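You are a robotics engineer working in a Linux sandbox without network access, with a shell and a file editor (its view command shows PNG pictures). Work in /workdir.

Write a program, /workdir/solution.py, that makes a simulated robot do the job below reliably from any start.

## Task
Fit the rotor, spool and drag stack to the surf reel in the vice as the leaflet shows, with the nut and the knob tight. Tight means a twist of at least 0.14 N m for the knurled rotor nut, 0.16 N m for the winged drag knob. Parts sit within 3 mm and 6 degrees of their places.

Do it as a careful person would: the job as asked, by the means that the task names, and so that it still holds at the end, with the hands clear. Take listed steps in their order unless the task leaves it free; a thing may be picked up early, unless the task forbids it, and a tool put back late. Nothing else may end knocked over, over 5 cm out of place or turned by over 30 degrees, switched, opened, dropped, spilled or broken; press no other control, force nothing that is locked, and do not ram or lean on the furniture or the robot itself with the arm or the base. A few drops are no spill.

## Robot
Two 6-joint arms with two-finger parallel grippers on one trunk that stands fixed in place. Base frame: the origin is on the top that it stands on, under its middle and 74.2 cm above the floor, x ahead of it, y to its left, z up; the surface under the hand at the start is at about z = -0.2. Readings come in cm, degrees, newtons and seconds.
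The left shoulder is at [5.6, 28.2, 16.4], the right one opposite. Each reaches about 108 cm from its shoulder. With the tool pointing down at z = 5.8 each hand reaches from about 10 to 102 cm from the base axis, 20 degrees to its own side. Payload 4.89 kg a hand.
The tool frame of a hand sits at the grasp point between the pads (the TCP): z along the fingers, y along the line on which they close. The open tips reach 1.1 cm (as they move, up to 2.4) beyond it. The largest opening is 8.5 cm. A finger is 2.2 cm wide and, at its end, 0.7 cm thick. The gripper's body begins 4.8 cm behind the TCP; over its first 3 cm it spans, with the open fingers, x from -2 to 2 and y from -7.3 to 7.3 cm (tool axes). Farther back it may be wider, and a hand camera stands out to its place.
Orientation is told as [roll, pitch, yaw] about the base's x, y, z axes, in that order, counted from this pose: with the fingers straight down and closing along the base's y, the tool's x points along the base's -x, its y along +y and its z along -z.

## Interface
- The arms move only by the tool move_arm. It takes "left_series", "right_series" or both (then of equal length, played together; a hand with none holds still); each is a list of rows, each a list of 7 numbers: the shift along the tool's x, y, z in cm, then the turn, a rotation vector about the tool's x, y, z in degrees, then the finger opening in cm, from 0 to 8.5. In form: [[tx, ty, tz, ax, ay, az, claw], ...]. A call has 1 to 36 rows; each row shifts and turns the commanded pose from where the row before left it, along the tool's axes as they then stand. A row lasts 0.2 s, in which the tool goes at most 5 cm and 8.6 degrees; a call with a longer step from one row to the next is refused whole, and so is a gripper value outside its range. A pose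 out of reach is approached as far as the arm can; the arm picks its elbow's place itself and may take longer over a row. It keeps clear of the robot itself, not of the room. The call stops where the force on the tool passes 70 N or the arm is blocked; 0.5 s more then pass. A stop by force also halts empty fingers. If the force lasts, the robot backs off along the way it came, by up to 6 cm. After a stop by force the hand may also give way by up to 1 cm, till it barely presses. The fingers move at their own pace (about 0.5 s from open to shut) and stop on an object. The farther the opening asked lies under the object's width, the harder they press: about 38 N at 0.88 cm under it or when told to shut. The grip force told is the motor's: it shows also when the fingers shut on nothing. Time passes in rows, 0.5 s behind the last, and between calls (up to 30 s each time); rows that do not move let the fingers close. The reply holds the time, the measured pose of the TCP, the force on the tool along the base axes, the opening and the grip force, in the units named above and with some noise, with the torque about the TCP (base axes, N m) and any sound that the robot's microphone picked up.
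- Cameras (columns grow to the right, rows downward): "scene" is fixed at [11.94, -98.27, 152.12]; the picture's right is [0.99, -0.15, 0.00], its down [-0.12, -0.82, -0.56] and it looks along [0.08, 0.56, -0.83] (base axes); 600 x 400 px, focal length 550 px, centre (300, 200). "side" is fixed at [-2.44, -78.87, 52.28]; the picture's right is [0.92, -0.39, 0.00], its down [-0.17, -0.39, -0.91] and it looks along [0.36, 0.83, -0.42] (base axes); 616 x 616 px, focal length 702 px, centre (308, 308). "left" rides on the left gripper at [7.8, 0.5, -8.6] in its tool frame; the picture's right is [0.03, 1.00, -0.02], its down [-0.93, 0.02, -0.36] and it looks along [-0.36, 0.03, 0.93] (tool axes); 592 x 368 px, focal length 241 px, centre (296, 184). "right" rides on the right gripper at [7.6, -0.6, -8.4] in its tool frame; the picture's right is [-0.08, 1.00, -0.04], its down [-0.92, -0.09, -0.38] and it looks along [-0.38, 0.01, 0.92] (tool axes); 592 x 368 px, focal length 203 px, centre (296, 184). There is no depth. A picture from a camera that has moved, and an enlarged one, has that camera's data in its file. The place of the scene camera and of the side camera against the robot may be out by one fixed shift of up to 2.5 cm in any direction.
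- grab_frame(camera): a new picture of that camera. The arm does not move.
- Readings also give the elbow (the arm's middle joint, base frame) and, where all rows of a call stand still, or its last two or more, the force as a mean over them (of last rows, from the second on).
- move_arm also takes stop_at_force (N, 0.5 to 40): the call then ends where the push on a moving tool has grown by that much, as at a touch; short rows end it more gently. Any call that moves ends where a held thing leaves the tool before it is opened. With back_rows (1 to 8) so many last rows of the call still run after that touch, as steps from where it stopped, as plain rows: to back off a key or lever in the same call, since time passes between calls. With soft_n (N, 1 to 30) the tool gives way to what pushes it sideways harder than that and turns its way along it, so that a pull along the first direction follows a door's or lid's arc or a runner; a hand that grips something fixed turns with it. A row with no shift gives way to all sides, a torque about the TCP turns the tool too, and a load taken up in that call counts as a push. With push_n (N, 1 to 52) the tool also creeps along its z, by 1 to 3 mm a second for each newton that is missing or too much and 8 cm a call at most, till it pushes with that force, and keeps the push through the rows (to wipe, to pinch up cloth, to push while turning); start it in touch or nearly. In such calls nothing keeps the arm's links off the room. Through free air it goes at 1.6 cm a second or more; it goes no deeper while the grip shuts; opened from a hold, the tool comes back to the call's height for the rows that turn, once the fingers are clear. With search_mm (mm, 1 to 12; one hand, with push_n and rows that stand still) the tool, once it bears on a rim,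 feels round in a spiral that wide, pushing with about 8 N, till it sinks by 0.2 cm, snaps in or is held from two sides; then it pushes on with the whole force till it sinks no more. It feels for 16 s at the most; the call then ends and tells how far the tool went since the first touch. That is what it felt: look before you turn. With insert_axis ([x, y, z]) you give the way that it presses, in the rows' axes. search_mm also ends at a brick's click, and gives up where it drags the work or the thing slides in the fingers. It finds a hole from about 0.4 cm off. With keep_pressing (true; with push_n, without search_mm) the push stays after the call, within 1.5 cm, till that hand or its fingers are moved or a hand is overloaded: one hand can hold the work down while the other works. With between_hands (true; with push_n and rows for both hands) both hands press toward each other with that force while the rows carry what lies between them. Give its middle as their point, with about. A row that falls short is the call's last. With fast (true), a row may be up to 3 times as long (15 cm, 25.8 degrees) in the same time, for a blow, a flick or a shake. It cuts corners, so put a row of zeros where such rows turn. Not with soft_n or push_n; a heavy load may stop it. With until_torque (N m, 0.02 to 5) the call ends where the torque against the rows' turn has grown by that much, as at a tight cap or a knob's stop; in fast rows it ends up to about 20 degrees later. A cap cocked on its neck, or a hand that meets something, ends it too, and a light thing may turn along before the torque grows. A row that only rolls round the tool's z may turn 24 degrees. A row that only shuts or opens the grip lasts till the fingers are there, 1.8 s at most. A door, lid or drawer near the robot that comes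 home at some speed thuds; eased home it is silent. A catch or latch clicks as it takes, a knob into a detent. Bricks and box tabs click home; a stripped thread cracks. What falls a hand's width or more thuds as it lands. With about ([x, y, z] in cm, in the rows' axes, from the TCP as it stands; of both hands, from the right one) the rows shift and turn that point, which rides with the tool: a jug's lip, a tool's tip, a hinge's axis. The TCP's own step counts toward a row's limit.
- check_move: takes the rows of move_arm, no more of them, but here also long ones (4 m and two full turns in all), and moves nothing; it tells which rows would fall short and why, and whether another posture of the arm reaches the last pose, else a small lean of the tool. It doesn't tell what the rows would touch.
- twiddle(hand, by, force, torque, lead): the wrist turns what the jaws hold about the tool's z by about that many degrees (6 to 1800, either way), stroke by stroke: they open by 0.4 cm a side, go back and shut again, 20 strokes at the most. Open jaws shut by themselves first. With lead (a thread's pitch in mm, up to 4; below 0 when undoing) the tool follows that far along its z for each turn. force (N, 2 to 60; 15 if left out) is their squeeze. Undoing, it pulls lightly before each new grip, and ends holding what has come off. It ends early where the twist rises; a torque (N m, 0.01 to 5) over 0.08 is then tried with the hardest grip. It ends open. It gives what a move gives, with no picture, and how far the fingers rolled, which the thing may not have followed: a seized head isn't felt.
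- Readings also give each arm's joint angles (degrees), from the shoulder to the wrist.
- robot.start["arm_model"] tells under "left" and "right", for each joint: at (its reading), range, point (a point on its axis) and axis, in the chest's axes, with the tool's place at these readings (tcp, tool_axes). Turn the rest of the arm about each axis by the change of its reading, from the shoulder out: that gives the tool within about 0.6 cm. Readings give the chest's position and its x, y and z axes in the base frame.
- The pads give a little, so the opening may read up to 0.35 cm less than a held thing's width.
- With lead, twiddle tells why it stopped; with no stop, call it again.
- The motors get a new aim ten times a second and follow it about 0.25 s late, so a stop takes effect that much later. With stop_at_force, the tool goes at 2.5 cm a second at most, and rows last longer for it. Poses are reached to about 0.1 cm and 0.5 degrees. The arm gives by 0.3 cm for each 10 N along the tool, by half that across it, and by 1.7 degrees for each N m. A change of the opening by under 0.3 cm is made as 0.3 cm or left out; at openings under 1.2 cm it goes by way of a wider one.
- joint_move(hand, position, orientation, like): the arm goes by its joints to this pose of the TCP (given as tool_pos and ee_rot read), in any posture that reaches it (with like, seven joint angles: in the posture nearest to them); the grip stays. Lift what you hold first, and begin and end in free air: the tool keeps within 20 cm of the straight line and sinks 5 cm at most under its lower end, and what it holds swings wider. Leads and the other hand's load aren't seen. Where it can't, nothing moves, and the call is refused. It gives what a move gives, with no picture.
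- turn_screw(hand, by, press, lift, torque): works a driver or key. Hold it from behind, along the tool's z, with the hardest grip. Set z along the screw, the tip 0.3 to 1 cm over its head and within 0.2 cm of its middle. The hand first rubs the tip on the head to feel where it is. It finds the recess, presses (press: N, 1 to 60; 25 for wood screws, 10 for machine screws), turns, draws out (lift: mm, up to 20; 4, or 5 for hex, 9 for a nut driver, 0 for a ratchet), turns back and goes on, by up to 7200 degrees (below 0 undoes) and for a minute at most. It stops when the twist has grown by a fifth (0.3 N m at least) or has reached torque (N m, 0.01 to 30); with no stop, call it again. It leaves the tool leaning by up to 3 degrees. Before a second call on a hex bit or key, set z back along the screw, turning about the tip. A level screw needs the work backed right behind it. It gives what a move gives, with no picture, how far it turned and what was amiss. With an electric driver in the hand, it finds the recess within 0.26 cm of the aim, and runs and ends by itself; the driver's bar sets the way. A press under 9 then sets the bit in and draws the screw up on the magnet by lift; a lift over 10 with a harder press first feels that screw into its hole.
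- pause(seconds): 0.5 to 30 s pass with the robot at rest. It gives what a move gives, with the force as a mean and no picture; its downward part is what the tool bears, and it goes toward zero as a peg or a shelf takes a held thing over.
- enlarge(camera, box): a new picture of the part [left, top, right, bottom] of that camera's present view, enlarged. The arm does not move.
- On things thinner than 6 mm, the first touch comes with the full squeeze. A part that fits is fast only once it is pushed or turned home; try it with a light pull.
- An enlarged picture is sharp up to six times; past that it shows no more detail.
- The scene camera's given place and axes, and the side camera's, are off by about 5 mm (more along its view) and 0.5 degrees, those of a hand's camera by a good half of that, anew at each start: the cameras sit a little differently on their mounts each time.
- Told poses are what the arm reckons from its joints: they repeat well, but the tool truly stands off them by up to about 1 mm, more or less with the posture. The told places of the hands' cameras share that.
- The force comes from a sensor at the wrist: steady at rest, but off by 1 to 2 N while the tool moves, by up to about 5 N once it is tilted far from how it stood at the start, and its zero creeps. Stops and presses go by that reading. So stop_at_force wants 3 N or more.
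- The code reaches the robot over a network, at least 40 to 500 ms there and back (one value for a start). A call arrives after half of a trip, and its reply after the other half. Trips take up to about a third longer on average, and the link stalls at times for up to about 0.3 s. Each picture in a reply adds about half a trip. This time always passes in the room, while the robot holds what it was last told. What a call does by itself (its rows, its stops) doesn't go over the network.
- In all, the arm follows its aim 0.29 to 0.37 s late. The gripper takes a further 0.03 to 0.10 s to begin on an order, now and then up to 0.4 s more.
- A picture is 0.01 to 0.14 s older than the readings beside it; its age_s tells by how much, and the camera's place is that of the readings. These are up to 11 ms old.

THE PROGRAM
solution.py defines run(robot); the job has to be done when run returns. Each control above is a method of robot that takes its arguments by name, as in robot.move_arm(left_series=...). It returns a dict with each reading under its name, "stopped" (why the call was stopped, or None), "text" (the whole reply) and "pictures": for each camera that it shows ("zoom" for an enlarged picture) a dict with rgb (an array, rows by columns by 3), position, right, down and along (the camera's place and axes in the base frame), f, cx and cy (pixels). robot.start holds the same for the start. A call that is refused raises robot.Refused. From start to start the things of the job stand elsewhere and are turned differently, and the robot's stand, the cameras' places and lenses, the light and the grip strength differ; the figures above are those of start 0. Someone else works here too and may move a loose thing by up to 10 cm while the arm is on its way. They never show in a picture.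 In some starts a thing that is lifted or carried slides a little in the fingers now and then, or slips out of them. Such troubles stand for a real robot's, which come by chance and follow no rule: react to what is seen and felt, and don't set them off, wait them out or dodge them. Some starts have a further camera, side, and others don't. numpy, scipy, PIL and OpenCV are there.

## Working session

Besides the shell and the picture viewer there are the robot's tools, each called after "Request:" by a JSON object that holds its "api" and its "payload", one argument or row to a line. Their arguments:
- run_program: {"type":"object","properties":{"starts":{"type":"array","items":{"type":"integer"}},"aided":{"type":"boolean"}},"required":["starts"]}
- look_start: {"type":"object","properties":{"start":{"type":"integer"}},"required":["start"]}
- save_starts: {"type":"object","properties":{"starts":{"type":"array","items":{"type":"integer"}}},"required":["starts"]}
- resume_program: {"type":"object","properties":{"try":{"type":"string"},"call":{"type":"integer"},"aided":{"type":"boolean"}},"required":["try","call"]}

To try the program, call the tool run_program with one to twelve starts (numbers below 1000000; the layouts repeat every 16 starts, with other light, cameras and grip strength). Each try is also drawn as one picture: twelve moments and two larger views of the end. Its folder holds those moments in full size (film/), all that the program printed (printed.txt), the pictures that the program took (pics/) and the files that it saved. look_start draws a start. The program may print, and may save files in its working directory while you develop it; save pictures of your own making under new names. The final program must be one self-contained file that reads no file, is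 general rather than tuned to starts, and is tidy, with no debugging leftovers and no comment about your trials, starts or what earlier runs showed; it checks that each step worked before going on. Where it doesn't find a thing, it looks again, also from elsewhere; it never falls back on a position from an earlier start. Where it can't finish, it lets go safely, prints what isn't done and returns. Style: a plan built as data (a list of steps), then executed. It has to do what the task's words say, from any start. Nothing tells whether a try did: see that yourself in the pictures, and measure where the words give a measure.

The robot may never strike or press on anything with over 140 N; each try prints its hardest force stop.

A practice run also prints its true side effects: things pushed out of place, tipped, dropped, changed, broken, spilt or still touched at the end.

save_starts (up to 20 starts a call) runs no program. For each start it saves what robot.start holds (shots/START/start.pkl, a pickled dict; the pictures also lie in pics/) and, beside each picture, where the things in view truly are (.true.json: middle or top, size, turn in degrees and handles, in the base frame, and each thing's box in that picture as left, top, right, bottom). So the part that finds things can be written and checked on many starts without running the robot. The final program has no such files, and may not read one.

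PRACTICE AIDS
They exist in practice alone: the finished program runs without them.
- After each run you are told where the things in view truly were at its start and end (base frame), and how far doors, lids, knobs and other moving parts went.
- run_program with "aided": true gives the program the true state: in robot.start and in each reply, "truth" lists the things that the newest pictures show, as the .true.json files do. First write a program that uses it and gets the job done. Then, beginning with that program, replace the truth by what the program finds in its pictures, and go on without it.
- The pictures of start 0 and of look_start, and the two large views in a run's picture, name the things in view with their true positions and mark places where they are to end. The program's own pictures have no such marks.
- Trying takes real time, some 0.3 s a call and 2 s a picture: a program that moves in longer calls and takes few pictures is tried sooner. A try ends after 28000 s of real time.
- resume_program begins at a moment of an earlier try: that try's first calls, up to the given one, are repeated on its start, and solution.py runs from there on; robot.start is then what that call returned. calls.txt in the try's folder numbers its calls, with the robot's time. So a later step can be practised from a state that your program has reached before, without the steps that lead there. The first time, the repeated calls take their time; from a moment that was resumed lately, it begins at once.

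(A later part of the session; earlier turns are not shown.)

```bash
cd /workdir; cat src/e_arm.py src/f_pilot.py
```

```text
# ---------------------------------------------------------------- the arms

def lean_of_stand(start):
    return turn(rotvec_of(frame(*start["chest axes"], Z * 0)))


def tool_as_read(readings, side):
    pose = shift(readings[side + "_tool_pos"])
    pose[:3, :3] = Rotation.from_euler("xyz", readings[side + "_ee_rot"], degrees=True).as_matrix()
    return pose @ hand_down([0, 0, 0])


class Linkage:
    """An arm's kinematics in its elbow-up posture.

    A posture is (swing, shoulder, elbow, pitch of the wrist, side lean of the tool, roll of the tool).
    """

    def __init__(self, start, side):
        model = start["arm_model"][side]
        points = np.array(model["point"])
        self.shoulder = carry(tool_as_read(start, side) @ inverse(frame(*model["tool_axes"], model["tcp"])), points[0])
        self.leaning = shift(self.shoulder) @ lean_of_stand(start) @ shift(-self.shoulder)
        self.righting = inverse(self.leaning)
        self.inward = -np.sign(self.shoulder[1])
        self.offset = abs((points[5] - points[0]) @ model["axis"][1])
        self.upper = norm(np.cross(points[3] - points[1], model["axis"][1]))
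        self.fore = norm(points[4] - points[3])
        self.wrist = abs((points[6] - points[5]) @ model["axis"][5])
        self.hand = abs((model["tcp"] - points[5]) @ model["axis"][6])
        self.elbow_limit, self.roll_limit = model["range"][3][1], model["range"][6][1]

    def _axes(self, swing):
        return level(swing), level(swing + 90)

    def posture(self, tool, spare=2):
        """The posture for a tool pose, or None if the arm cannot take it with room to spare."""
        tool = self.righting @ tool
        centre = place(tool) - self.hand * tool[:3, 2] - self.shoulder
        if norm(centre[:2]) < self.offset + 1 + spare / 2:
            return None
        swing = heading(centre) - self.inward * np.degrees(np.arcsin(self.offset / norm(centre[:2])))
        ahead, left = self._axes(swing)
        link = unit(np.cross(tool[:3, 2], left))
        out, up = (centre - self.wrist * link) @ np.c_[ahead, Z]
        cosine = (out ** 2 + up ** 2 - self.upper ** 2 - self.fore ** 2) / (2 * self.upper * self.fore)
        elbow = np.arccos(np.clip(cosine, -1, 1))
        if not 5 * spare < np.degrees(elbow) < self.elbow_limit - spare:
            return None
        shoulder = np.arctan2(out, up) - np.arctan2(self.fore * np.sin(elbow), self.upper + self.fore * np.cos(elbow))
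        pitch = np.arctan2(-link[2], link @ ahead)
        roll = np.arctan2(tool[:3, 1] @ link, -tool[:3, 0] @ link)
        lean = np.arcsin(tool[:3, 2] @ left)
        if abs(np.degrees(roll)) > self.roll_limit - 2 * spare or abs(np.degrees(lean)) > 78 - 2 * spare:
            return None
        return np.r_[swing, np.degrees([shoulder, elbow, pitch, lean, roll])]

    def _joints(self, posture):
        """On an upright stand: elbow and wrist in the arm's plane, the step to the upper arm's plane, and the tool."""
        ahead, left = self._axes(posture[0])
        shoulder, fore = np.radians([posture[1], posture[1] + posture[2]])
        elbow = self.shoulder + self.upper * (np.sin(shoulder) * ahead + np.cos(shoulder) * Z)
        wrist = elbow + self.fore * (np.sin(fore) * ahead + np.cos(fore) * Z)
        step = self.inward * self.offset * left
        tool = (shift(wrist + step) @ turn(Z * posture[0]) @ turn(Y * posture[3]) @ shift(X * self.wrist)
                @ turn(X * posture[4]) @ hand_down(-Z * self.hand, -posture[5]))
        return elbow, wrist, step, tool

    def tool(self, posture):
        return self.leaning @ self._joints(posture)[3]

    def shape(self, posture):
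        """The arm as balls: shoulder and upper arm, forearm, wrist."""
        elbow, wrist, step, tool = self._joints(posture)
        centre, along = carry(tool, -Z * self.hand), tool[:3, 2]
        lid = 1.47 * step + 4.9 * level(np.arange(0, 360, 45)) @ [level(posture[0]), Z, Z]
        upper = [rod(self.shoulder, self.shoulder + 1.1 * step, 6.6), rod(self.shoulder + step, elbow + step, 5.8)]
        fore = [rod(elbow + 1.1 * step, elbow, 6.4), balls(elbow + lid, 1.5), rod(elbow, wrist, 4.8)]
        end = [rod(wrist - 0.1 * step, wrist + step, 4.6), rod(wrist + step, centre, 4.6),
               rod(centre - 2 * along, centre + 8 * along, 4.3)]
        return [moved(self.leaning, np.concatenate(group)) for group in (upper, fore, end)]

    @cached_property
    def foot(self):
        ground = self.shoulder * [1, 1, 0]
        return np.concatenate([rod(ground + Z * 3, self.shoulder + Z, 7),
                               moved(shift(ground), block((-9.5, 9.5), (-9.5, 9.5), (-0.6, 0.6), ball=0.6))])


class Arm:
    """One arm with its gripper and camera. All moves are reckoned from the measured pose."""

    def __init__(self, robot, readings, side):
        self.robot, self.readings, self.side = robot, readings, side
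        self.linkage = Linkage(robot.start, side)
        self.camera = Camera()
        self.claw = WIDE_OPEN
        self.load = None   # the part in the fingers and its pose in the tool's frame
        self.wary = 0      # for how many more moves it feels its way, after it has run into something
        self.lens = Picture(robot.start["pictures"][side], self.camera, self.tool, self.opening)

    @property
    def tool(self):
        return tool_as_read(self.readings, self.side)

    @property
    def posture(self):
        posture = self.linkage.posture(self.tool, spare=-1)
        if posture is None:
            raise Trouble(f"the {self.side} arm is in a posture from which no way is known")
        return posture

    @property
    def mount(self):
        """The camera's pose in the tool's frame."""
        return inverse(self.lens.tool) @ self.lens.pose

    @property
    def opening(self):
        return self.readings[self.side + "_grip_width"]

    @property
    def squeeze(self):
        return self.readings[self.side + "_grasp_force"]

    @property
    def force(self):
        return np.array(self.readings[self.side + "_force"])

    @property
    def moment(self):
        return np.array(self.readings[self.side + "_moment"])

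    def boxes(self):
        """Boxes round the hand and what it holds."""
        if self.load is None:
            return hand_boxes(max(self.opening, self.claw))
        part, held = self.load
        return np.concatenate([hand_boxes(self.opening), [bounds_of(moved(held, part.body))]])

    def sees_past_itself(self, tool, target):
        """Whether, with the tool at this pose, the arm's own links leave the camera a view of the target."""
        links = np.concatenate(self.linkage.shape(self.linkage.posture(tool)))
        return gap_between(rod(place(tool @ self.mount), target, 1.5), links) > 0

    def call(self, control, **arguments):
        try:
            reply = getattr(self.robot, control)(**arguments)
        except self.robot.Refused as refusal:
            raise Trouble(f"{control} was refused: {refusal}") from refusal
        self.readings.update(reply)
        return reply

    def rows(self, poses):
        steps = [inverse(a) @ b for a, b in itertools.pairwise([self.tool, *poses])]
        return [[*map(float, place(step)), *map(float, rotvec_of(step)), float(self.claw)] for step in steps]

    def play(self, poses, **options):
        """Moves through the poses, one a row. Returns why the move was stopped, or None.

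        A block by nothing in particular, told only when all rows have been played, does not count as a stop.
        """
        for rows in itertools.batched(self.rows(poses), 36):
            stopped = self.call("move_arm", **{self.side + "_series": list(rows)}, **options)["stopped"]
            if stopped and "left the tool" in stopped:
                self.load = None
                raise Lost("a part slipped out of the fingers")
            if stopped and f"row {len(rows)} ({self.side} hand): the arm was blocked;" not in stopped:
                return stopped
        return None

    def line(self, goal, pace, spin=7.0):
        """Poses on the straight way to the goal, at most a pace apart."""
        start = self.tool
        way, twist = place(goal) - place(start), rotvec_of(inverse(start) @ goal)
        count = int(max(1, np.ceil(norm(way) / pace), np.ceil(norm(twist) / spin)))
        return [shift(way * t) @ start @ turn(twist * t) for t in np.arange(1, count + 1) / count]

    def roll(self, degrees):
        """Poses on a turn about the tool's own axis."""
        return [self.tool @ turn(Z * part) for part in np.linspace(0, degrees, int(abs(degrees) / 21) + 2)[1:]]

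    def follow(self, poses):
        """Moves through free air, comes to rest and checks that the hand has arrived."""
        behind = [self.tool] * 3 + poses
        stopped = self.play([*poses, poses[-1]], **({"stop_at_force": 15} if self.wary else {}))
        self.wary = 10 if stopped else max(self.wary - 1, 0)
        if stopped and "something outside" in stopped:
            self.play(self.line(behind[np.argmin([norm(place(pose) - place(self.tool)) for pose in poses])], 1.5))
        miss = inverse(self.tool) @ poses[-1]
        if stopped or norm(place(miss)) > 0.8 or norm(rotvec_of(miss)) > 3:
            raise Trouble(f"the {self.side} hand did not get there: {stopped or 'it fell short'}")

    def glide(self, goal, pace=3.0):
        self.follow(self.line(goal, pace))

    def settle(self, goal):
        """Takes out the small error that a longer move leaves."""
        for _ in range(3):
            miss = inverse(self.tool) @ goal
            if norm(place(miss)) < 0.025 and norm(rotvec_of(miss)) < 0.25:
                return
            self.glide(goal, 1.5)

    def feel(self, goal, force, pace=0.15):
        """Moves slowly towards the goal. Tells whether it met this force on the way."""
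        return self.play(self.line(goal, pace), stop_at_force=force) is not None

    def bear(self, poses, force, **options):
        """Moves through the poses while pushing straight down with this force."""
        return self.play(poses, push_n=force, insert_axis=(-self.tool[2, :3]).tolist(), **options)

    def grip(self, opening):
        self.claw = float(np.clip(opening, 0, WIDE_OPEN))
        self.play([self.tool] * 2)

    def release(self, opening):
        self.load = None
        self.grip(opening)

    def rest(self, seconds=0.5):
        self.call("pause", seconds=seconds)

    def look(self, box=None):
        if box is None:
            raw = self.call("grab_frame", camera=self.side)["pictures"][self.side]
        else:
            raw = self.call("enlarge", camera=self.side, box=[int(round(v)) for v in box])["pictures"]["zoom"]
        return Picture(raw, self.camera, self.tool, self.opening)

    def look_at(self, point, radius):
        """An enlarged picture of the ball with this radius round the point."""
        as_at_start = carry(self.lens.tool @ inverse(self.tool), point)
        distance = norm(as_at_start - place(self.lens.pose))
        size = self.lens.size
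        half = size * np.clip(radius * self.lens.f / distance / size[1], 1 / 12, 1 / 2)
        middle = np.clip(self.lens.project(as_at_start), half, size - half)
        return self.look([*(middle - half), *(middle + half)])


# ---------------------------------------------------------------- finding ways

PARKED = np.array([0.0, -6, 34, -80, 0, 0])


def crowding(gap):
    """How much a narrow gap counts against a pose."""
    return 20 * max(0.1 - gap, 0) + 3 * max(1.2 - gap, 0) ** 2 + 0.1 * max(2.5 - gap, 0)


def winding_way(linkage, start, goal, clear):
    """A way through a narrow place, by two trees of postures that grow at random until they can be joined; or None."""
    dice = np.random.default_rng(0)
    trees = [[start]], [[goal]]
    for side in 400 * [0, 1]:
        branch = trees[side][dice.integers(len(trees[side]), size=2).max()]
        tool = shift(dice.normal(Z * 3, 5)) @ linkage.tool(branch[-1]) @ turn(dice.normal(0, 12, 3))
        if (twig := linkage.posture(tool, spare=0)) is not None and clear(branch[-1], tuple(twig)):
            root = next(index for index, stop in enumerate(branch) if clear(stop, tuple(twig)))
            trees[side].append([*branch[:root + 1], tuple(twig)])
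            if clear(trees[1 - side][-1][-1], tuple(twig)):
                return trees[0][-1] + trees[1][-1][::-1]
    return None


class Pilot:
    """Moves the arms clear of the workplace. One arm works at a time; the other stands upright."""

    def __init__(self, robot, bench):
        readings = dict(robot.start)
        self.bench = bench
        self.arms = [Arm(robot, readings, side) for side in ("left", "right")]

    def other(self, arm):
        return self.arms[arm is self.arms[0]]

    def surroundings(self, arm, without=None):
        other = self.other(arm).linkage
        return np.concatenate([self.bench.obstacles(without), self.bench.pole, other.foot,
                               swollen(np.concatenate(other.shape(PARKED)), 1.5)])

    def gaps(self, arm, posture, boxes, obstacles):
        """The gaps round the arm in this posture; its links have to keep more distance than the hand.

        They are: hand to the low things on the bench, hand to obstacles, hand to its own arm,
        wrist to the arm's base, links to obstacles, and anything to the walls.
        """
        if posture is None:
            return np.full(6, -np.inf)
        tool = arm.linkage.tool(posture)
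        upper, fore, wrist = arm.linkage.shape(posture)
        base, links = np.concatenate([upper, arm.linkage.foot]), np.concatenate([upper, fore, wrist])
        own = np.concatenate([base, fore])
        outermost = np.concatenate([links, balls(carry(tool, corners_of(boxes)), 0)])
        widest = np.concatenate([outermost, swollen(fore, 1.2)])
        to_walls = self.bench.walls[:, 2] - widest[:, :2] @ self.bench.walls[:, :2].T - widest[:, 3:]
        heights = outermost[:, 2] - outermost[:, 3] - self.bench.height - LOW_THINGS
        return np.array([heights.min(), *(gaps_to_boxes(boxes, tool, shape).min(initial=AMPLE) for shape in (obstacles, own)),
                         gap_between(swollen(wrist, 3.3), base),
                         min(gap_between(swollen(links, 1), obstacles), heights[:len(links)].min()),
                         to_walls.min(initial=AMPLE) - 1])

    def room(self, arm, tool, boxes, obstacles, low=False):
        """The least gap round the arm with its tool at this pose. A hand that works low down is let near the bench."""
        return self.gaps(arm, arm.linkage.posture(tool), boxes, obstacles)[int(low):].min()

    def way(self, arm, goal):
        """Postures that lead to the goal, as directly as the room allows."""
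        obstacles, boxes, start, goal = self.surroundings(arm), arm.boxes(), tuple(arm.posture), tuple(goal)
        ends = [(end, np.maximum(self.gaps(arm, end, boxes, obstacles), least) - 0.3)
                for end, least in ((start, -np.inf), (goal, 0))]

        def roomy(posture, margin):
            """A gap that is narrow at an end may stay so, except that the hand has to get away from things."""
            allowed = np.min([gaps + (np.arange(6) < 2) * 0.15 * length([posture, end]) for end, gaps in ends], axis=0)
            return np.all(self.gaps(arm, posture, boxes, obstacles) >= np.minimum(allowed, margin))

        def detours(posture, far):
            tool = arm.linkage.tool(posture)
            steps = [Z * 0, Z * 7, -7 * tool[:3, 2], Z * 15, -15 * tool[:3, 2], Z * 26]
            steps += [Z * rise + 0.7 * rise * level(side) for rise in far for side in range(0, 360, 60)]
            return [tuple(p) for step in steps if (p := arm.linkage.posture(shift(step) @ tool, spare=0)) is not None]

        def length(stops):
            return norm(np.diff([place(arm.linkage.tool(stop)) for stop in stops], axis=0)).sum()

        @cache
        def clear(a, b, margin=ROOMY / 3):
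            count = int(max(length([a, b]) / 2.5, np.abs(np.subtract(a, b)).max() / 8) * ROOMY / margin) + 2
            return all(roomy(posture, margin) for posture in np.linspace(a, b, count)[1:])

        for margin, far in ((ROOMY, ()), (ROOMY, (10, 18)), (ROOMY / 2, (10, 18))):
            ways = [(start, a, b, goal) for a in detours(start, far) for b in detours(goal, far)]
            for stops in sorted(ways, key=length):
                if all(clear(*stops[first:first + 2], margin) for first in (0, 2, 1)):
                    return np.array(stops)
        if not (stops := roomy(goal, 0) and winding_way(arm.linkage, start, goal, clear)):
            raise Trouble(f"the {arm.side} arm has no clear way")
        arm.wary += 1
        return np.array(stops)

    def swing(self, arm, goal):
        poses = []
        for a, b in itertools.pairwise(self.way(arm, goal)):
            if np.abs(a - b).max() > 0.05:
                steps = [inverse(p) @ q for p, q in itertools.pairwise(map(arm.linkage.tool, np.linspace(a, b, 21)))]
                count = int(20 * max(max(norm(place(step)) / 4.3, norm(rotvec_of(step)) / 7.6) for step in steps)) + 1
                poses += [arm.linkage.tool(p) for p in [*np.linspace(a, b, count + 1)[1:], b]]
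        if poses:
            arm.follow(poses[:-1])

    def park(self, arm):
        if np.abs(arm.posture - PARKED).max() > 3:
            self.swing(arm, PARKED)

    def travel(self, arm, tool, opening=None):
        """Takes the hand to this pose. It gets this opening on the way, or at the end if it starts from a narrow place."""
        goal = arm.linkage.posture(tool)
        if goal is None:
            raise Trouble(f"a pose is out of the {arm.side} arm's reach")
        self.park(self.other(arm))
        self.arm = arm
        if opening is not None and self.gaps(arm, arm.posture, hand_boxes(opening), self.surroundings(arm))[1:3].min() > 1:
            arm.claw = opening
        self.swing(arm, goal)
        if opening not in (None, arm.claw):
            arm.grip(opening)

    def can_stand(self, arm, tool, boxes=hand_boxes(WIDE_OPEN)):
        return self.room(arm, tool, boxes, self.surroundings(arm)) >= ROOMY

    def standoff(self, arm, tool, way, least):
        """The nearest pose along this way, at least so far off, with as much room as there is before anything bars it."""
        obstacles = self.surroundings(arm)
        poses = [shift(way * distance) @ tool for distance in np.arange(least, least + 16, 1.5)]
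        gaps = np.array([self.gaps(arm, arm.linkage.posture(pose), arm.boxes(), obstacles) for pose in poses])
        barred = np.any(gaps < np.minimum(np.maximum.accumulate(gaps) - 0.3, 0.5), axis=1)
        gaps = gaps[np.cumsum(barred) == 0]
        return poses[np.argmin(np.sum(np.minimum(gaps - ROOMY, 0) ** 2 - 50 * np.minimum(gaps, 0), axis=1))]

    def look_down(self, x, y, arms):
        """A wide and a closer picture from straight above this spot, by the first of the arms that gets there."""
        ahead = self.bench.across()
        for arm in arms:
            tool = frame(np.cross(Z, ahead), ahead, -Z, np.array([x, y, 48.0])) @ inverse(arm.mount)
            if self.can_stand(arm, tool):
                with contextlib.suppress(Trouble):
                    self.travel(arm, tool, WIDE_OPEN)
                    return [arm.look(), arm.look(np.r_[arm.lens.size / 4, arm.lens.size * 3 / 4])]
        return []

    def viewpoint(self, arm, target, radius, sights, shunned):
        """A handy pose with a free view of the target, well aside from these sights and if possible from the shunned ones."""
        obstacles = np.concatenate([self.surroundings(arm, target), arm.linkage.foot])
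        offsets = obstacles[:, :3] - target
        yaw = heading(target - arm.linkage.shoulder) - np.clip(arm.posture[5], -90, 90)
        choices = []
        for slant, azimuth in itertools.product((17, 30, 45), range(0, 360, 30)):
            sight = carry(turn(Z * azimuth) @ turn(Y * slant), -Z)
            if any(angle_between(sight, other) < 28 for other in sights):
                continue
            beside = (norm(np.cross(offsets, sight)) - obstacles[:, 3])[offsets @ sight < -1]
            hidden = np.clip(1 - np.min(beside, initial=99) / (radius + 0.4), 0, 2)
            hidden += 0.5 * any(angle_between(sight, other) < 28 for other in shunned)
            for distance, spin in itertools.product((19, 27), (0, 70, -70)):
                upright = hand_down([0, 0, 0], yaw + spin)
                aim = carry(upright, Z * distance - place(arm.mount))
                tool = shift(target) @ swivel(aim, sight) @ upright @ shift(-Z * distance)
                effort = angle_between(aim, sight) + 0.1 * abs(spin) + 0.5 * norm(place(tool) - place(arm.tool))
                choices.append((effort + slant + 2 * distance + 150 * hidden, tool))
        tools = (tool for _, tool in sorted(choices, key=lambda choice: choice[0]) if self.can_stand(arm, tool))
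        return next((tool for tool in tools if arm.sees_past_itself(tool, target)), None)

    def close_up(self, arm, target, radius, earlier, shunned=()):
        """One more enlarged picture of the target, from another side than the earlier ones."""
        tool = self.viewpoint(arm, target, radius, [target - place(picture.pose) for picture in earlier], shunned)
        if tool is None:
            raise Trouble(f"the {arm.side} hand has no view of a spot")
        self.travel(arm, tool, WIDE_OPEN)
        picture = arm.look_at(target, 1.15 * radius + 1.3)
        picture.mask(self.surroundings(arm, target), target)
        return picture

    def close_ups(self, arm, target, radius, shunned=()):
        first = self.close_up(arm, target, radius, [], shunned)
        return [first, self.close_up(arm, target, radius, [first], shunned)]
```

```bash
cd /workdir; sed -n 1,340p src/g_job.py
```

```text
# ---------------------------------------------------------------- the work

ATTEMPTS = 14        # how often a part is gone for
HOPELESS = 30.0      # the cost at which a grasp is not worth trying
FINGER_PLAY = 1.0    # by how much the fingers open wider than a part
DEEPEST = -6.95      # how far down the shaft the fingertips get before the palm meets its tip
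TILTS = (-40, -32, -20, -10, 0, 10, 20, 30, 40, 50, 58)
LAYING_TILTS = (-47, 66)
SURVEY_ROUNDS = (((36, 26), (36, 8)), ((36, 40), (36, 32), (36, 17)))   # ahead, to the arm's own side
NEAR_ROUND = ((18, 8), (18, 26))
GAUGE_VIEWS = ((-90, 14, 8), (-90, -22, 7), (-30, 0, 7), (30, 0, 15), (90, -22, 7), (90, 14, 8))   # yaw, tilt, distance


@dataclass
class Find:
    merit: float
    part: Part
    pose: np.ndarray
    pictures: list


@dataclass
class Grasp:
    cost: float
    arm: Arm
    grip: Grip
    local: np.ndarray   # the tool's pose in the part's frame
    opening: float
    swing: float = None   # for a part that has to be laid down again: by how much the hand then tilts back


def righting_swing(part, local, tilt):
    """The change of the hand's tilt that brings a toppled part nearer to upright, or 0 if there is none."""
    swing = -np.sign(tilt) * part.swing
    gain = tilt_of(part.stance) - tilt_of(local @ turn(Y * swing) @ inverse(local) @ part.stance)
    return swing if gain > 80 and LAYING_TILTS[0] <= tilt + swing <= LAYING_TILTS[1] else 0


class Job:
    """The skills from which the steps of the plan are made."""

    def __init__(self, robot, parts):
        self.bench = Bench(parts, lean_of_stand(robot.start))
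        self.pilot = Pilot(robot, self.bench)
        self.tips = {}                          # the reel's frame as each arm has measured it
        self.yaws = dict.fromkeys(parts, 0.0)   # how each fitted part is turned against the reel

    # -------- looking round

    def overfly(self, spots, arms):
        """Takes pictures from above these spots, or from a little farther ahead where an arm has no room."""
        for arm, (x, y) in itertools.product(arms, spots):
            views = (self.pilot.look_down(x + ahead, -y * arm.linkage.inward, [arm]) for ahead in range(0, 9, 2))
            self.bench.pictures += next(filter(None, views), [])

    def survey(self):
        """Finds the reel first. Only when that has told where walls may stand do the elbows go back for nearer views."""
        for spots in SURVEY_ROUNDS:
            self.overfly(spots, self.pilot.arms)
            if len(self.bench.pictures) > 4 and self.bench.find_reel():
                self.bench.map_surroundings()
                self.overfly(NEAR_ROUND, self.pilot.arms[::-1])
                self.bench.find_reel()
                self.bench.map_surroundings()
                return
        raise Trouble("the reel is not to be seen")

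    def gauge(self, arm):
        """Measures the shaft from several sides, and with it how the camera sits on the hand. Tells whether it could."""
        tip, views = place(self.bench.reel), []
        for yaw, tilt, distance in GAUGE_VIEWS:
            tool = hand_down(tip, heading(tip - arm.linkage.shoulder) + yaw) @ turn(Y * tilt) @ shift(-Z * distance)
            if self.pilot.can_stand(arm, tool):
                self.pilot.travel(arm, tool)
                views.append(arm.look_at(tip - Z * 5, 4.6))
        if len(views) >= 4 and (tip := arm.camera.calibrate(views, tip)) is not None:
            self.tips[arm] = shift(tip)
        self.trace("gauge", SHAFT, self.tips.get(arm), views, x=np.r_[place(arm.camera.correction), rotvec_of(arm.camera.correction)], good=float(arm in self.tips))
        return arm in self.tips

    def measure_reel(self):
        for arm in 2 * sorted(self.pilot.arms, key=lambda arm: self.bother(arm, place(self.bench.reel))):
            if arm not in self.tips and self.gauge(arm):
                self.bench.fix_reel(place(self.tips[arm]))
                self.bench.map_surroundings()
        if not self.tips:
            raise Trouble("the shaft could not be measured")
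        for tip in self.tips.values():
            tip[:3, :3] = self.bench.reel[:3, :3]

    def bother(self, arm, spot):
        """How unhandy it is for an arm to work at this spot."""
        return abs(norm((spot[:2] - arm.linkage.shoulder[:2])) - 45) / 40 + 0.25 * (arm is not self.pilot.arm)

    def arms_for(self, spot):
        return sorted(self.tips, key=lambda arm: self.bother(arm, spot))

    def overlooks(self):
        return carry(self.bench.reel, grid([-14, 2, 16], [-28, -9, 9, 28], [0]).reshape(-1, 3))[:, :2]

    def look_down(self, spot, arms=None):
        pictures = self.pilot.look_down(*spot[:2], arms or self.arms_for(spot))
        for picture in pictures:
            self.bench.note(picture)
        return pictures

    def look_for_changes(self, part, before):
        """Takes a picture of the survey again. Whatever is new in it may be the part."""
        for after in self.look_down(place(before.pose), [arm for arm in self.pilot.arms if arm.camera is before.camera])[1:]:
            self.bench.add_sightings(part, novelties(before, after, self.bench.height + BOARD))
            self.trace("changes", None, None, [after], n=novelties(before, after, self.bench.height + BOARD).round(1).tolist())

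    def peer_at(self, spot):
        """Looks from the side at a place that the reel hides from above."""
        for arm in self.arms_for(spot):
            with contextlib.suppress(Trouble):
                self.bench.note(self.pilot.close_up(arm, spot, 3, []).levelled(spot, 7))
                return

    def take_stock(self):
        """Picks out the parts in the pictures and looks at what is least well seen, the more so while any is missing."""
        bench, fresh = self.bench, self.bench.pictures
        while fresh:
            bench.map_surroundings()
            for picture in fresh:
                bench.note(picture)
            distances = cdist(self.overlooks(), [place(picture.pose)[:2] for picture in bench.pictures]).min(1)
            spots = self.overlooks()[np.argsort(-distances)[:np.sum(distances > (22 if bench.all_sighted() else 14))]]
            fresh = next(filter(None, (self.pilot.look_down(*spot, self.arms_for(spot)) for spot in spots)), [])
            bench.pictures += fresh

    # -------- finding a part

    def recognise(self, part, spot, pictures):
        """The part as the pictures show it near this spot, or None."""
        pose, support = hunt(part, spot, 1.2, pictures)
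        if support < 0.75:
            pose, support = max((pose, support), hunt(part, spot, 3.2, pictures), key=lambda fit: fit[1])
        colour = np.mean([likeness(part, pose, picture, part.telltales) for picture in pictures])
        if part.on_its_side:
            pose = min((pose @ part.stance @ turn(Z * roll) @ inverse(part.stance) for roll in range(360)), key=tilt_of)
        self.trace("inspect", part, pose, pictures, support=support, colour=colour, foot=pose[2, 3] - self.bench.height, stance=tilt_of(part.stance))
        rests = -0.4 < pose[2, 3] - self.bench.height < 2.2 and tilt_of(pose) < 50
        if not rests or support < 0.6 + 0.08 * part.toppled or support * colour < part.recognised_at:
            return None
        if part.radius * np.radians(tilt_of(pose)) < 0.2:
            pose = shift(part.middle(pose) - Z * part.height / 2) @ turn(Z * heading(pose[:3, 0]))
            pose[2, 3] = min(pose[2, 3], self.bench.height + 2 * BOARD)
        return Find(support * colour ** 0.3 - tilt_of(pose) / 500, part, pose, pictures)

    def inspect(self, arms, guises, spot, shunned=()):
        """Looks closely at a spot, with the first of the arms that can. Returns the best find of a part's guises, or None."""
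        for arm in arms:
            with contextlib.suppress(Trouble):
                pictures = self.pilot.close_ups(arm, spot + Z * guises[0].height / 2, guises[0].radius, shunned)
                finds = [self.recognise(part, spot, pictures) for part in guises]
                return max(filter(None, finds), key=lambda find: find.merit, default=None)
        return None

    def inspect_again(self, arms, guises, found):
        """Takes a better look at a find. A part on its side is viewed from its ends, which tell which way round it lies."""
        broadside = [(found.pose @ turn(X * slant))[:3, :3] @ -Z for slant in range(-45, 46, 15) if found.part.on_its_side]
        return self.inspect(arms, guises, place(found.pose), broadside)

    def spots_to_try(self, part, last_seen):
        """Where the part may be: first by the pictures at hand, then by new ones, the nearest to its last place first."""
        yield from self.bench.leads(part, 0.45)[:4]
        for before in sorted(self.bench.pictures[1::2], key=lambda picture: norm(place(picture.pose) - last_seen)):
            self.look_for_changes(part, before)
            yield from self.bench.leads(part, 0.4)[:2]
        for spot in sorted(self.overlooks(), key=lambda spot: norm(spot - last_seen[:2])):
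            self.look_down(spot)
            yield from self.bench.leads(part, 0.4)[:2]
        for spot in carry(self.bench.reel, grid([-3, 1, 5], [-3, 3], [-SHAFT_HEIGHT]).reshape(-1, 3)):
            self.peer_at(spot)
            yield from [lead for lead in self.bench.leads(part, 0.2) if norm(lead - spot) < 7][:1]
        yield from self.bench.leads(part, 0.15)[:6]

    def find(self, part, guises, last_seen):
        """The part in one of its guises, or None."""
        tried = []
        for spot in self.spots_to_try(part, last_seen):
            self.bench.forget(spot, 1.6, [part])
            if sum(norm(spot - other) < 1.6 for other in tried) < 2:
                tried.append(spot)
                found = self.inspect(self.arms_for(spot), guises, spot)
                if found and (found.part.toppled or norm((place(found.pose) - spot)[:2]) > 1.2):
                    found = self.inspect_again(self.arms_for(spot), guises, found)
                if found:
                    return found
        return None

    # -------- taking it

    def clutter(self, part, pose, pictures):
        """Low things next to the part on which a fingertip might land: edges that stand up, or what covers the bench."""
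        chart = Chart(place(pose) - part.radius - 2, place(pose) + part.radius + 2, 0.04)
        top = self.bench.ground_under(part, pose) + BOARD
        found = np.ones(chart.shape, bool)
        for picture in pictures:
            flat = picture.from_above(cv2.GaussianBlur(picture.colours, (0, 0), 1), chart, top - 0.1)
            sharp = norm(cv2.Laplacian(cv2.GaussianBlur(np.log(flat + 20), (0, 0), 1), -1)) > 0.025
            sharp, bare = ndimage.binary_dilation(sharp, iterations=2), is_bare(cv2.blur(flat, (5, 5)))
            brink = np.all([ndimage.binary_dilation(ndimage.binary_erosion(side, iterations=12, border_value=1), iterations=26)
                            for side in (bare, ~bare)], axis=0)
            found &= ndimage.binary_erosion(picture.from_above(picture.unhidden, chart, top), iterations=8)
            found &= sharp | ~bare if top < self.bench.height + BOARD + 0.5 else sharp & ~brink
        places = chart.places(4 * np.argwhere(found[::4, ::4]))
        places = places[norm(places - part.middle(pose)[:2]) > part.radius + 0.4]
        return balls(np.c_[places, np.full(len(places), top)], 0)

    def grasps(self, arm, part, pose, failed):
        """All ways to lay hold of the part, rated without regard to what is round it."""
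        floor = self.bench.ground_under(part, pose) + 0.15 - pose[2, 3]
        for grip in part.grips + part.dabs:
            plays = [0] if isinstance(grip, Dab) else [FINGER_PLAY, FINGER_PLAY / 2]
            for yaw, tilt, play in itertools.product(grip.yaws, TILTS, plays):
                if (local := grip.tool(yaw, tilt, floor)) is not None:
                    changes = [inverse(old) @ pose @ local for old in failed]
                    repeats = sum(min(abs(change[1, 1]), change[2, 2]) > 0.85 and norm(place(change)) < 3 for change in changes)
                    effort = norm(rotvec_of(inverse(arm.tool) @ pose @ local)) / 1500
                    cost = grip.demerit + 0.6 * (FINGER_PLAY - play) + effort + 3 * repeats
                    grasp = Grasp(cost + max(tilt / 45, -tilt / 15), arm, grip, local, grip.width + play)
                    upward = (inverse(local) @ part.stance)[:3, 2]
                    if not part.toppled or (upward[0] > 0 and upward[2] < 0.05 and play):
                        yield grasp
                    if part.toppled:
                        swing = righting_swing(part, local, tilt) if play else 0
                        yield replace(grasp, cost=cost + 3 if swing else grasp.cost + 5, swing=swing)

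    def best_grasp(self, arm, step, part, pose, clutter, failed):
        obstacles, ground = self.pilot.surroundings(arm, place(pose)), self.bench.ground_under(part, pose)
        best = Grasp(HOPELESS, arm, None, None, 0)
        for grasp in sorted(self.grasps(arm, part, pose, failed), key=lambda grasp: grasp.cost):
            if grasp.cost >= best.cost:
                break
            tool = pose @ grasp.local
            stations = [tool @ shift(-Z * 8)]
            if step.yaw is not None:
                stations += [self.on_shaft(arm, height, step.yaw) @ grasp.local for height in (3, step.seat)]
            if any(arm.linkage.posture(station, spare=5) is None for station in stations):
                continue
            swept = hand_boxes(grasp.opening)
            swept[:, 2, 0] -= 8
            lowest = carry(tool, corners_of(swept))[..., 2].min(1) - ground
            room = min(self.pilot.room(arm, tool, swept, obstacles, low=True), lowest[4:].min(),
                       self.pilot.room(arm, stations[0], hand_boxes(grasp.opening), obstacles, low=True))
            in_the_way = np.sum(np.clip(1 - gaps_to_boxes(swept[:2], tool, clutter) / 0.6, 0, 1))
            grasp.cost += crowding(room) + min(in_the_way / 25, 1.5) + 10 * max(0.05 - lowest[:2].min(), 0)
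            grasp.cost += sum(self.awkwardness(arm, station, grasp.opening) for station in stations[1:])
            if part.toppled and grasp.swing is None:
                grasp.cost += 2 * self.sidelong_way(arm, step, inverse(part.stance) @ grasp.local, grasp.opening)[0]
            best = min(best, grasp, key=lambda grasp: grasp.cost)
        return best

    def choose_grasp(self, step, found, failed):
        """The best grasp of either arm. If it is the other arm's, that one takes its own look at the part if it can."""
        part, pose = found.part, found.pose
        clutter = self.clutter(part, pose, found.pictures)
        grasp = min((self.best_grasp(arm, step, part, pose, clutter, failed) for arm in self.tips),
                    key=lambda grasp: grasp.cost + self.bother(grasp.arm, place(pose)))
        if grasp.arm is not self.pilot.arm and (again := self.inspect_again([grasp.arm], [part], found)):
            pose = again.pose
            grasp = self.best_grasp(grasp.arm, step, part, pose, clutter, failed)
        if grasp.cost >= HOPELESS:
            raise Trouble(f"neither hand can get at the {part.name}")
        self.trace("grasp", part, pose, found.pictures, cost=grasp.cost, side=grasp.arm.side, tilt=angle_between(-Z, grasp.local[:3, 2]), swing=grasp.swing, kind=type(grasp.grip).__name__, _clutter=clutter, _local=grasp.local)
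        return grasp, pose

    def back_out(self, arm):
        arm.glide(self.pilot.standoff(arm, arm.tool, -arm.tool[:3, 2], 3), 2)

    def approach(self, part, pose, grasp):
        """Brings the fingers slowly into place, with a last look at the part on the way."""
        arm, tool = grasp.arm, pose @ grasp.local
        hover = tool @ shift(-Z * (part.height - grasp.grip.low + 0.9))
        self.pilot.travel(arm, self.pilot.standoff(arm, hover, -tool[:3, 2], 5), grasp.opening)
        try:
            if arm.feel(hover, TOUCH, 0.45):
                raise Trouble(f"the hand met something on its way to the {part.name}")
            arm.settle(hover)
            picture = arm.look_at(part.middle(pose), 1.15 * part.radius + 0.8)
            picture.mask(self.pilot.surroundings(arm, place(pose)), part.middle(pose))
            _, support = refine(part, pose, [picture], near(pose, [0.04] * 3 + [0.5] * 3, pose))
            self.trace("hover", part, pose, [picture], support=support)
            if support < 0.3 and picture.shows(picture.project(carry(pose @ part.stance, part.edges[0].points))).mean() > 0.2:
                raise Lost(f"the {part.name} has been moved")
            arm.feel(tool, TOUCH, 0.3)
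            if norm(place(arm.tool) - place(tool)) > 0.25:
                raise Trouble(f"the fingers met something beside the {part.name}")
        except Trouble:
            self.back_out(arm)
            raise

    def bear_down(self, arm, force):
        arm.feel(shift(-Z * 0.8) @ arm.tool, TOUCH, 0.1)
        arm.bear([arm.tool] * 6, force)

    def take(self, part, pose, grasp):
        arm, grip = grasp.arm, grasp.grip
        if isinstance(grip, Pinch):
            self.bear_down(arm, 10)
            arm.claw = grip.width - 0.28
            arm.bear([arm.tool] * 3, 10)
        else:
            arm.grip(0)
        self.trace("gripped", part, pose, [], w=arm.opening, F=arm.force)
        if abs(arm.opening - grip.width) > 0.35 or arm.squeeze < 3:
            arm.grip(max(arm.opening + 0.4, grasp.opening))
            self.back_out(arm)
            raise Trouble(f"the fingers did not shut squarely on the {part.name}")
        arm.load = part, inverse(arm.tool) @ pose
        self.bench.forget(part.middle(pose), part.radius + 0.7)

    def lift(self, arm, pose):
        on_a_peg = pose[2, 3] > self.bench.height + 1.6 * BOARD
        arm.glide(shift((1.2 if on_a_peg else 0.4) * pose[:3, 2]) @ arm.tool, 0.4)
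        self.back_out(arm)

    def drag_clear(self, arm, part, pose):
        """Drags the part under the fingertips to where there is more room round it. Returns that spot."""
        obstacles = self.pilot.surroundings(arm, place(pose))
        column = moved(shift(place(pose)), rod(Z * 0.5, Z * 10, 0.5))

        def demerit(way):
            steps = [shift(way * share) for share in (0.25, 0.5, 0.75, 1)]
            scraping = min(min(gap_between(moved(step @ pose, part.body), obstacles),
                               self.pilot.room(arm, step @ arm.tool, arm.boxes(), obstacles, low=True)) for step in steps)
            elbow_room = gap_between(swollen(moved(steps[-1], column), part.radius), obstacles)
            return 10 * max(0.3 - scraping, 0) - elbow_room + 2 * self.bench.covered(place(pose) + way, part.radius)

        way, start = min(4 * level(np.arange(0, 360, 15)), key=demerit), place(arm.tool)
        self.bear_down(arm, 4)
        arm.bear(arm.line(shift(way) @ arm.tool, 0.3), 4, stop_at_force=10)
        self.trace("dragged", part, None, [], way=way, went=place(arm.tool) - start, F=arm.force)
        spot = place(pose) + place(arm.tool) - start
        self.back_out(arm)
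        return spot

    def check_load(self, arm):
```

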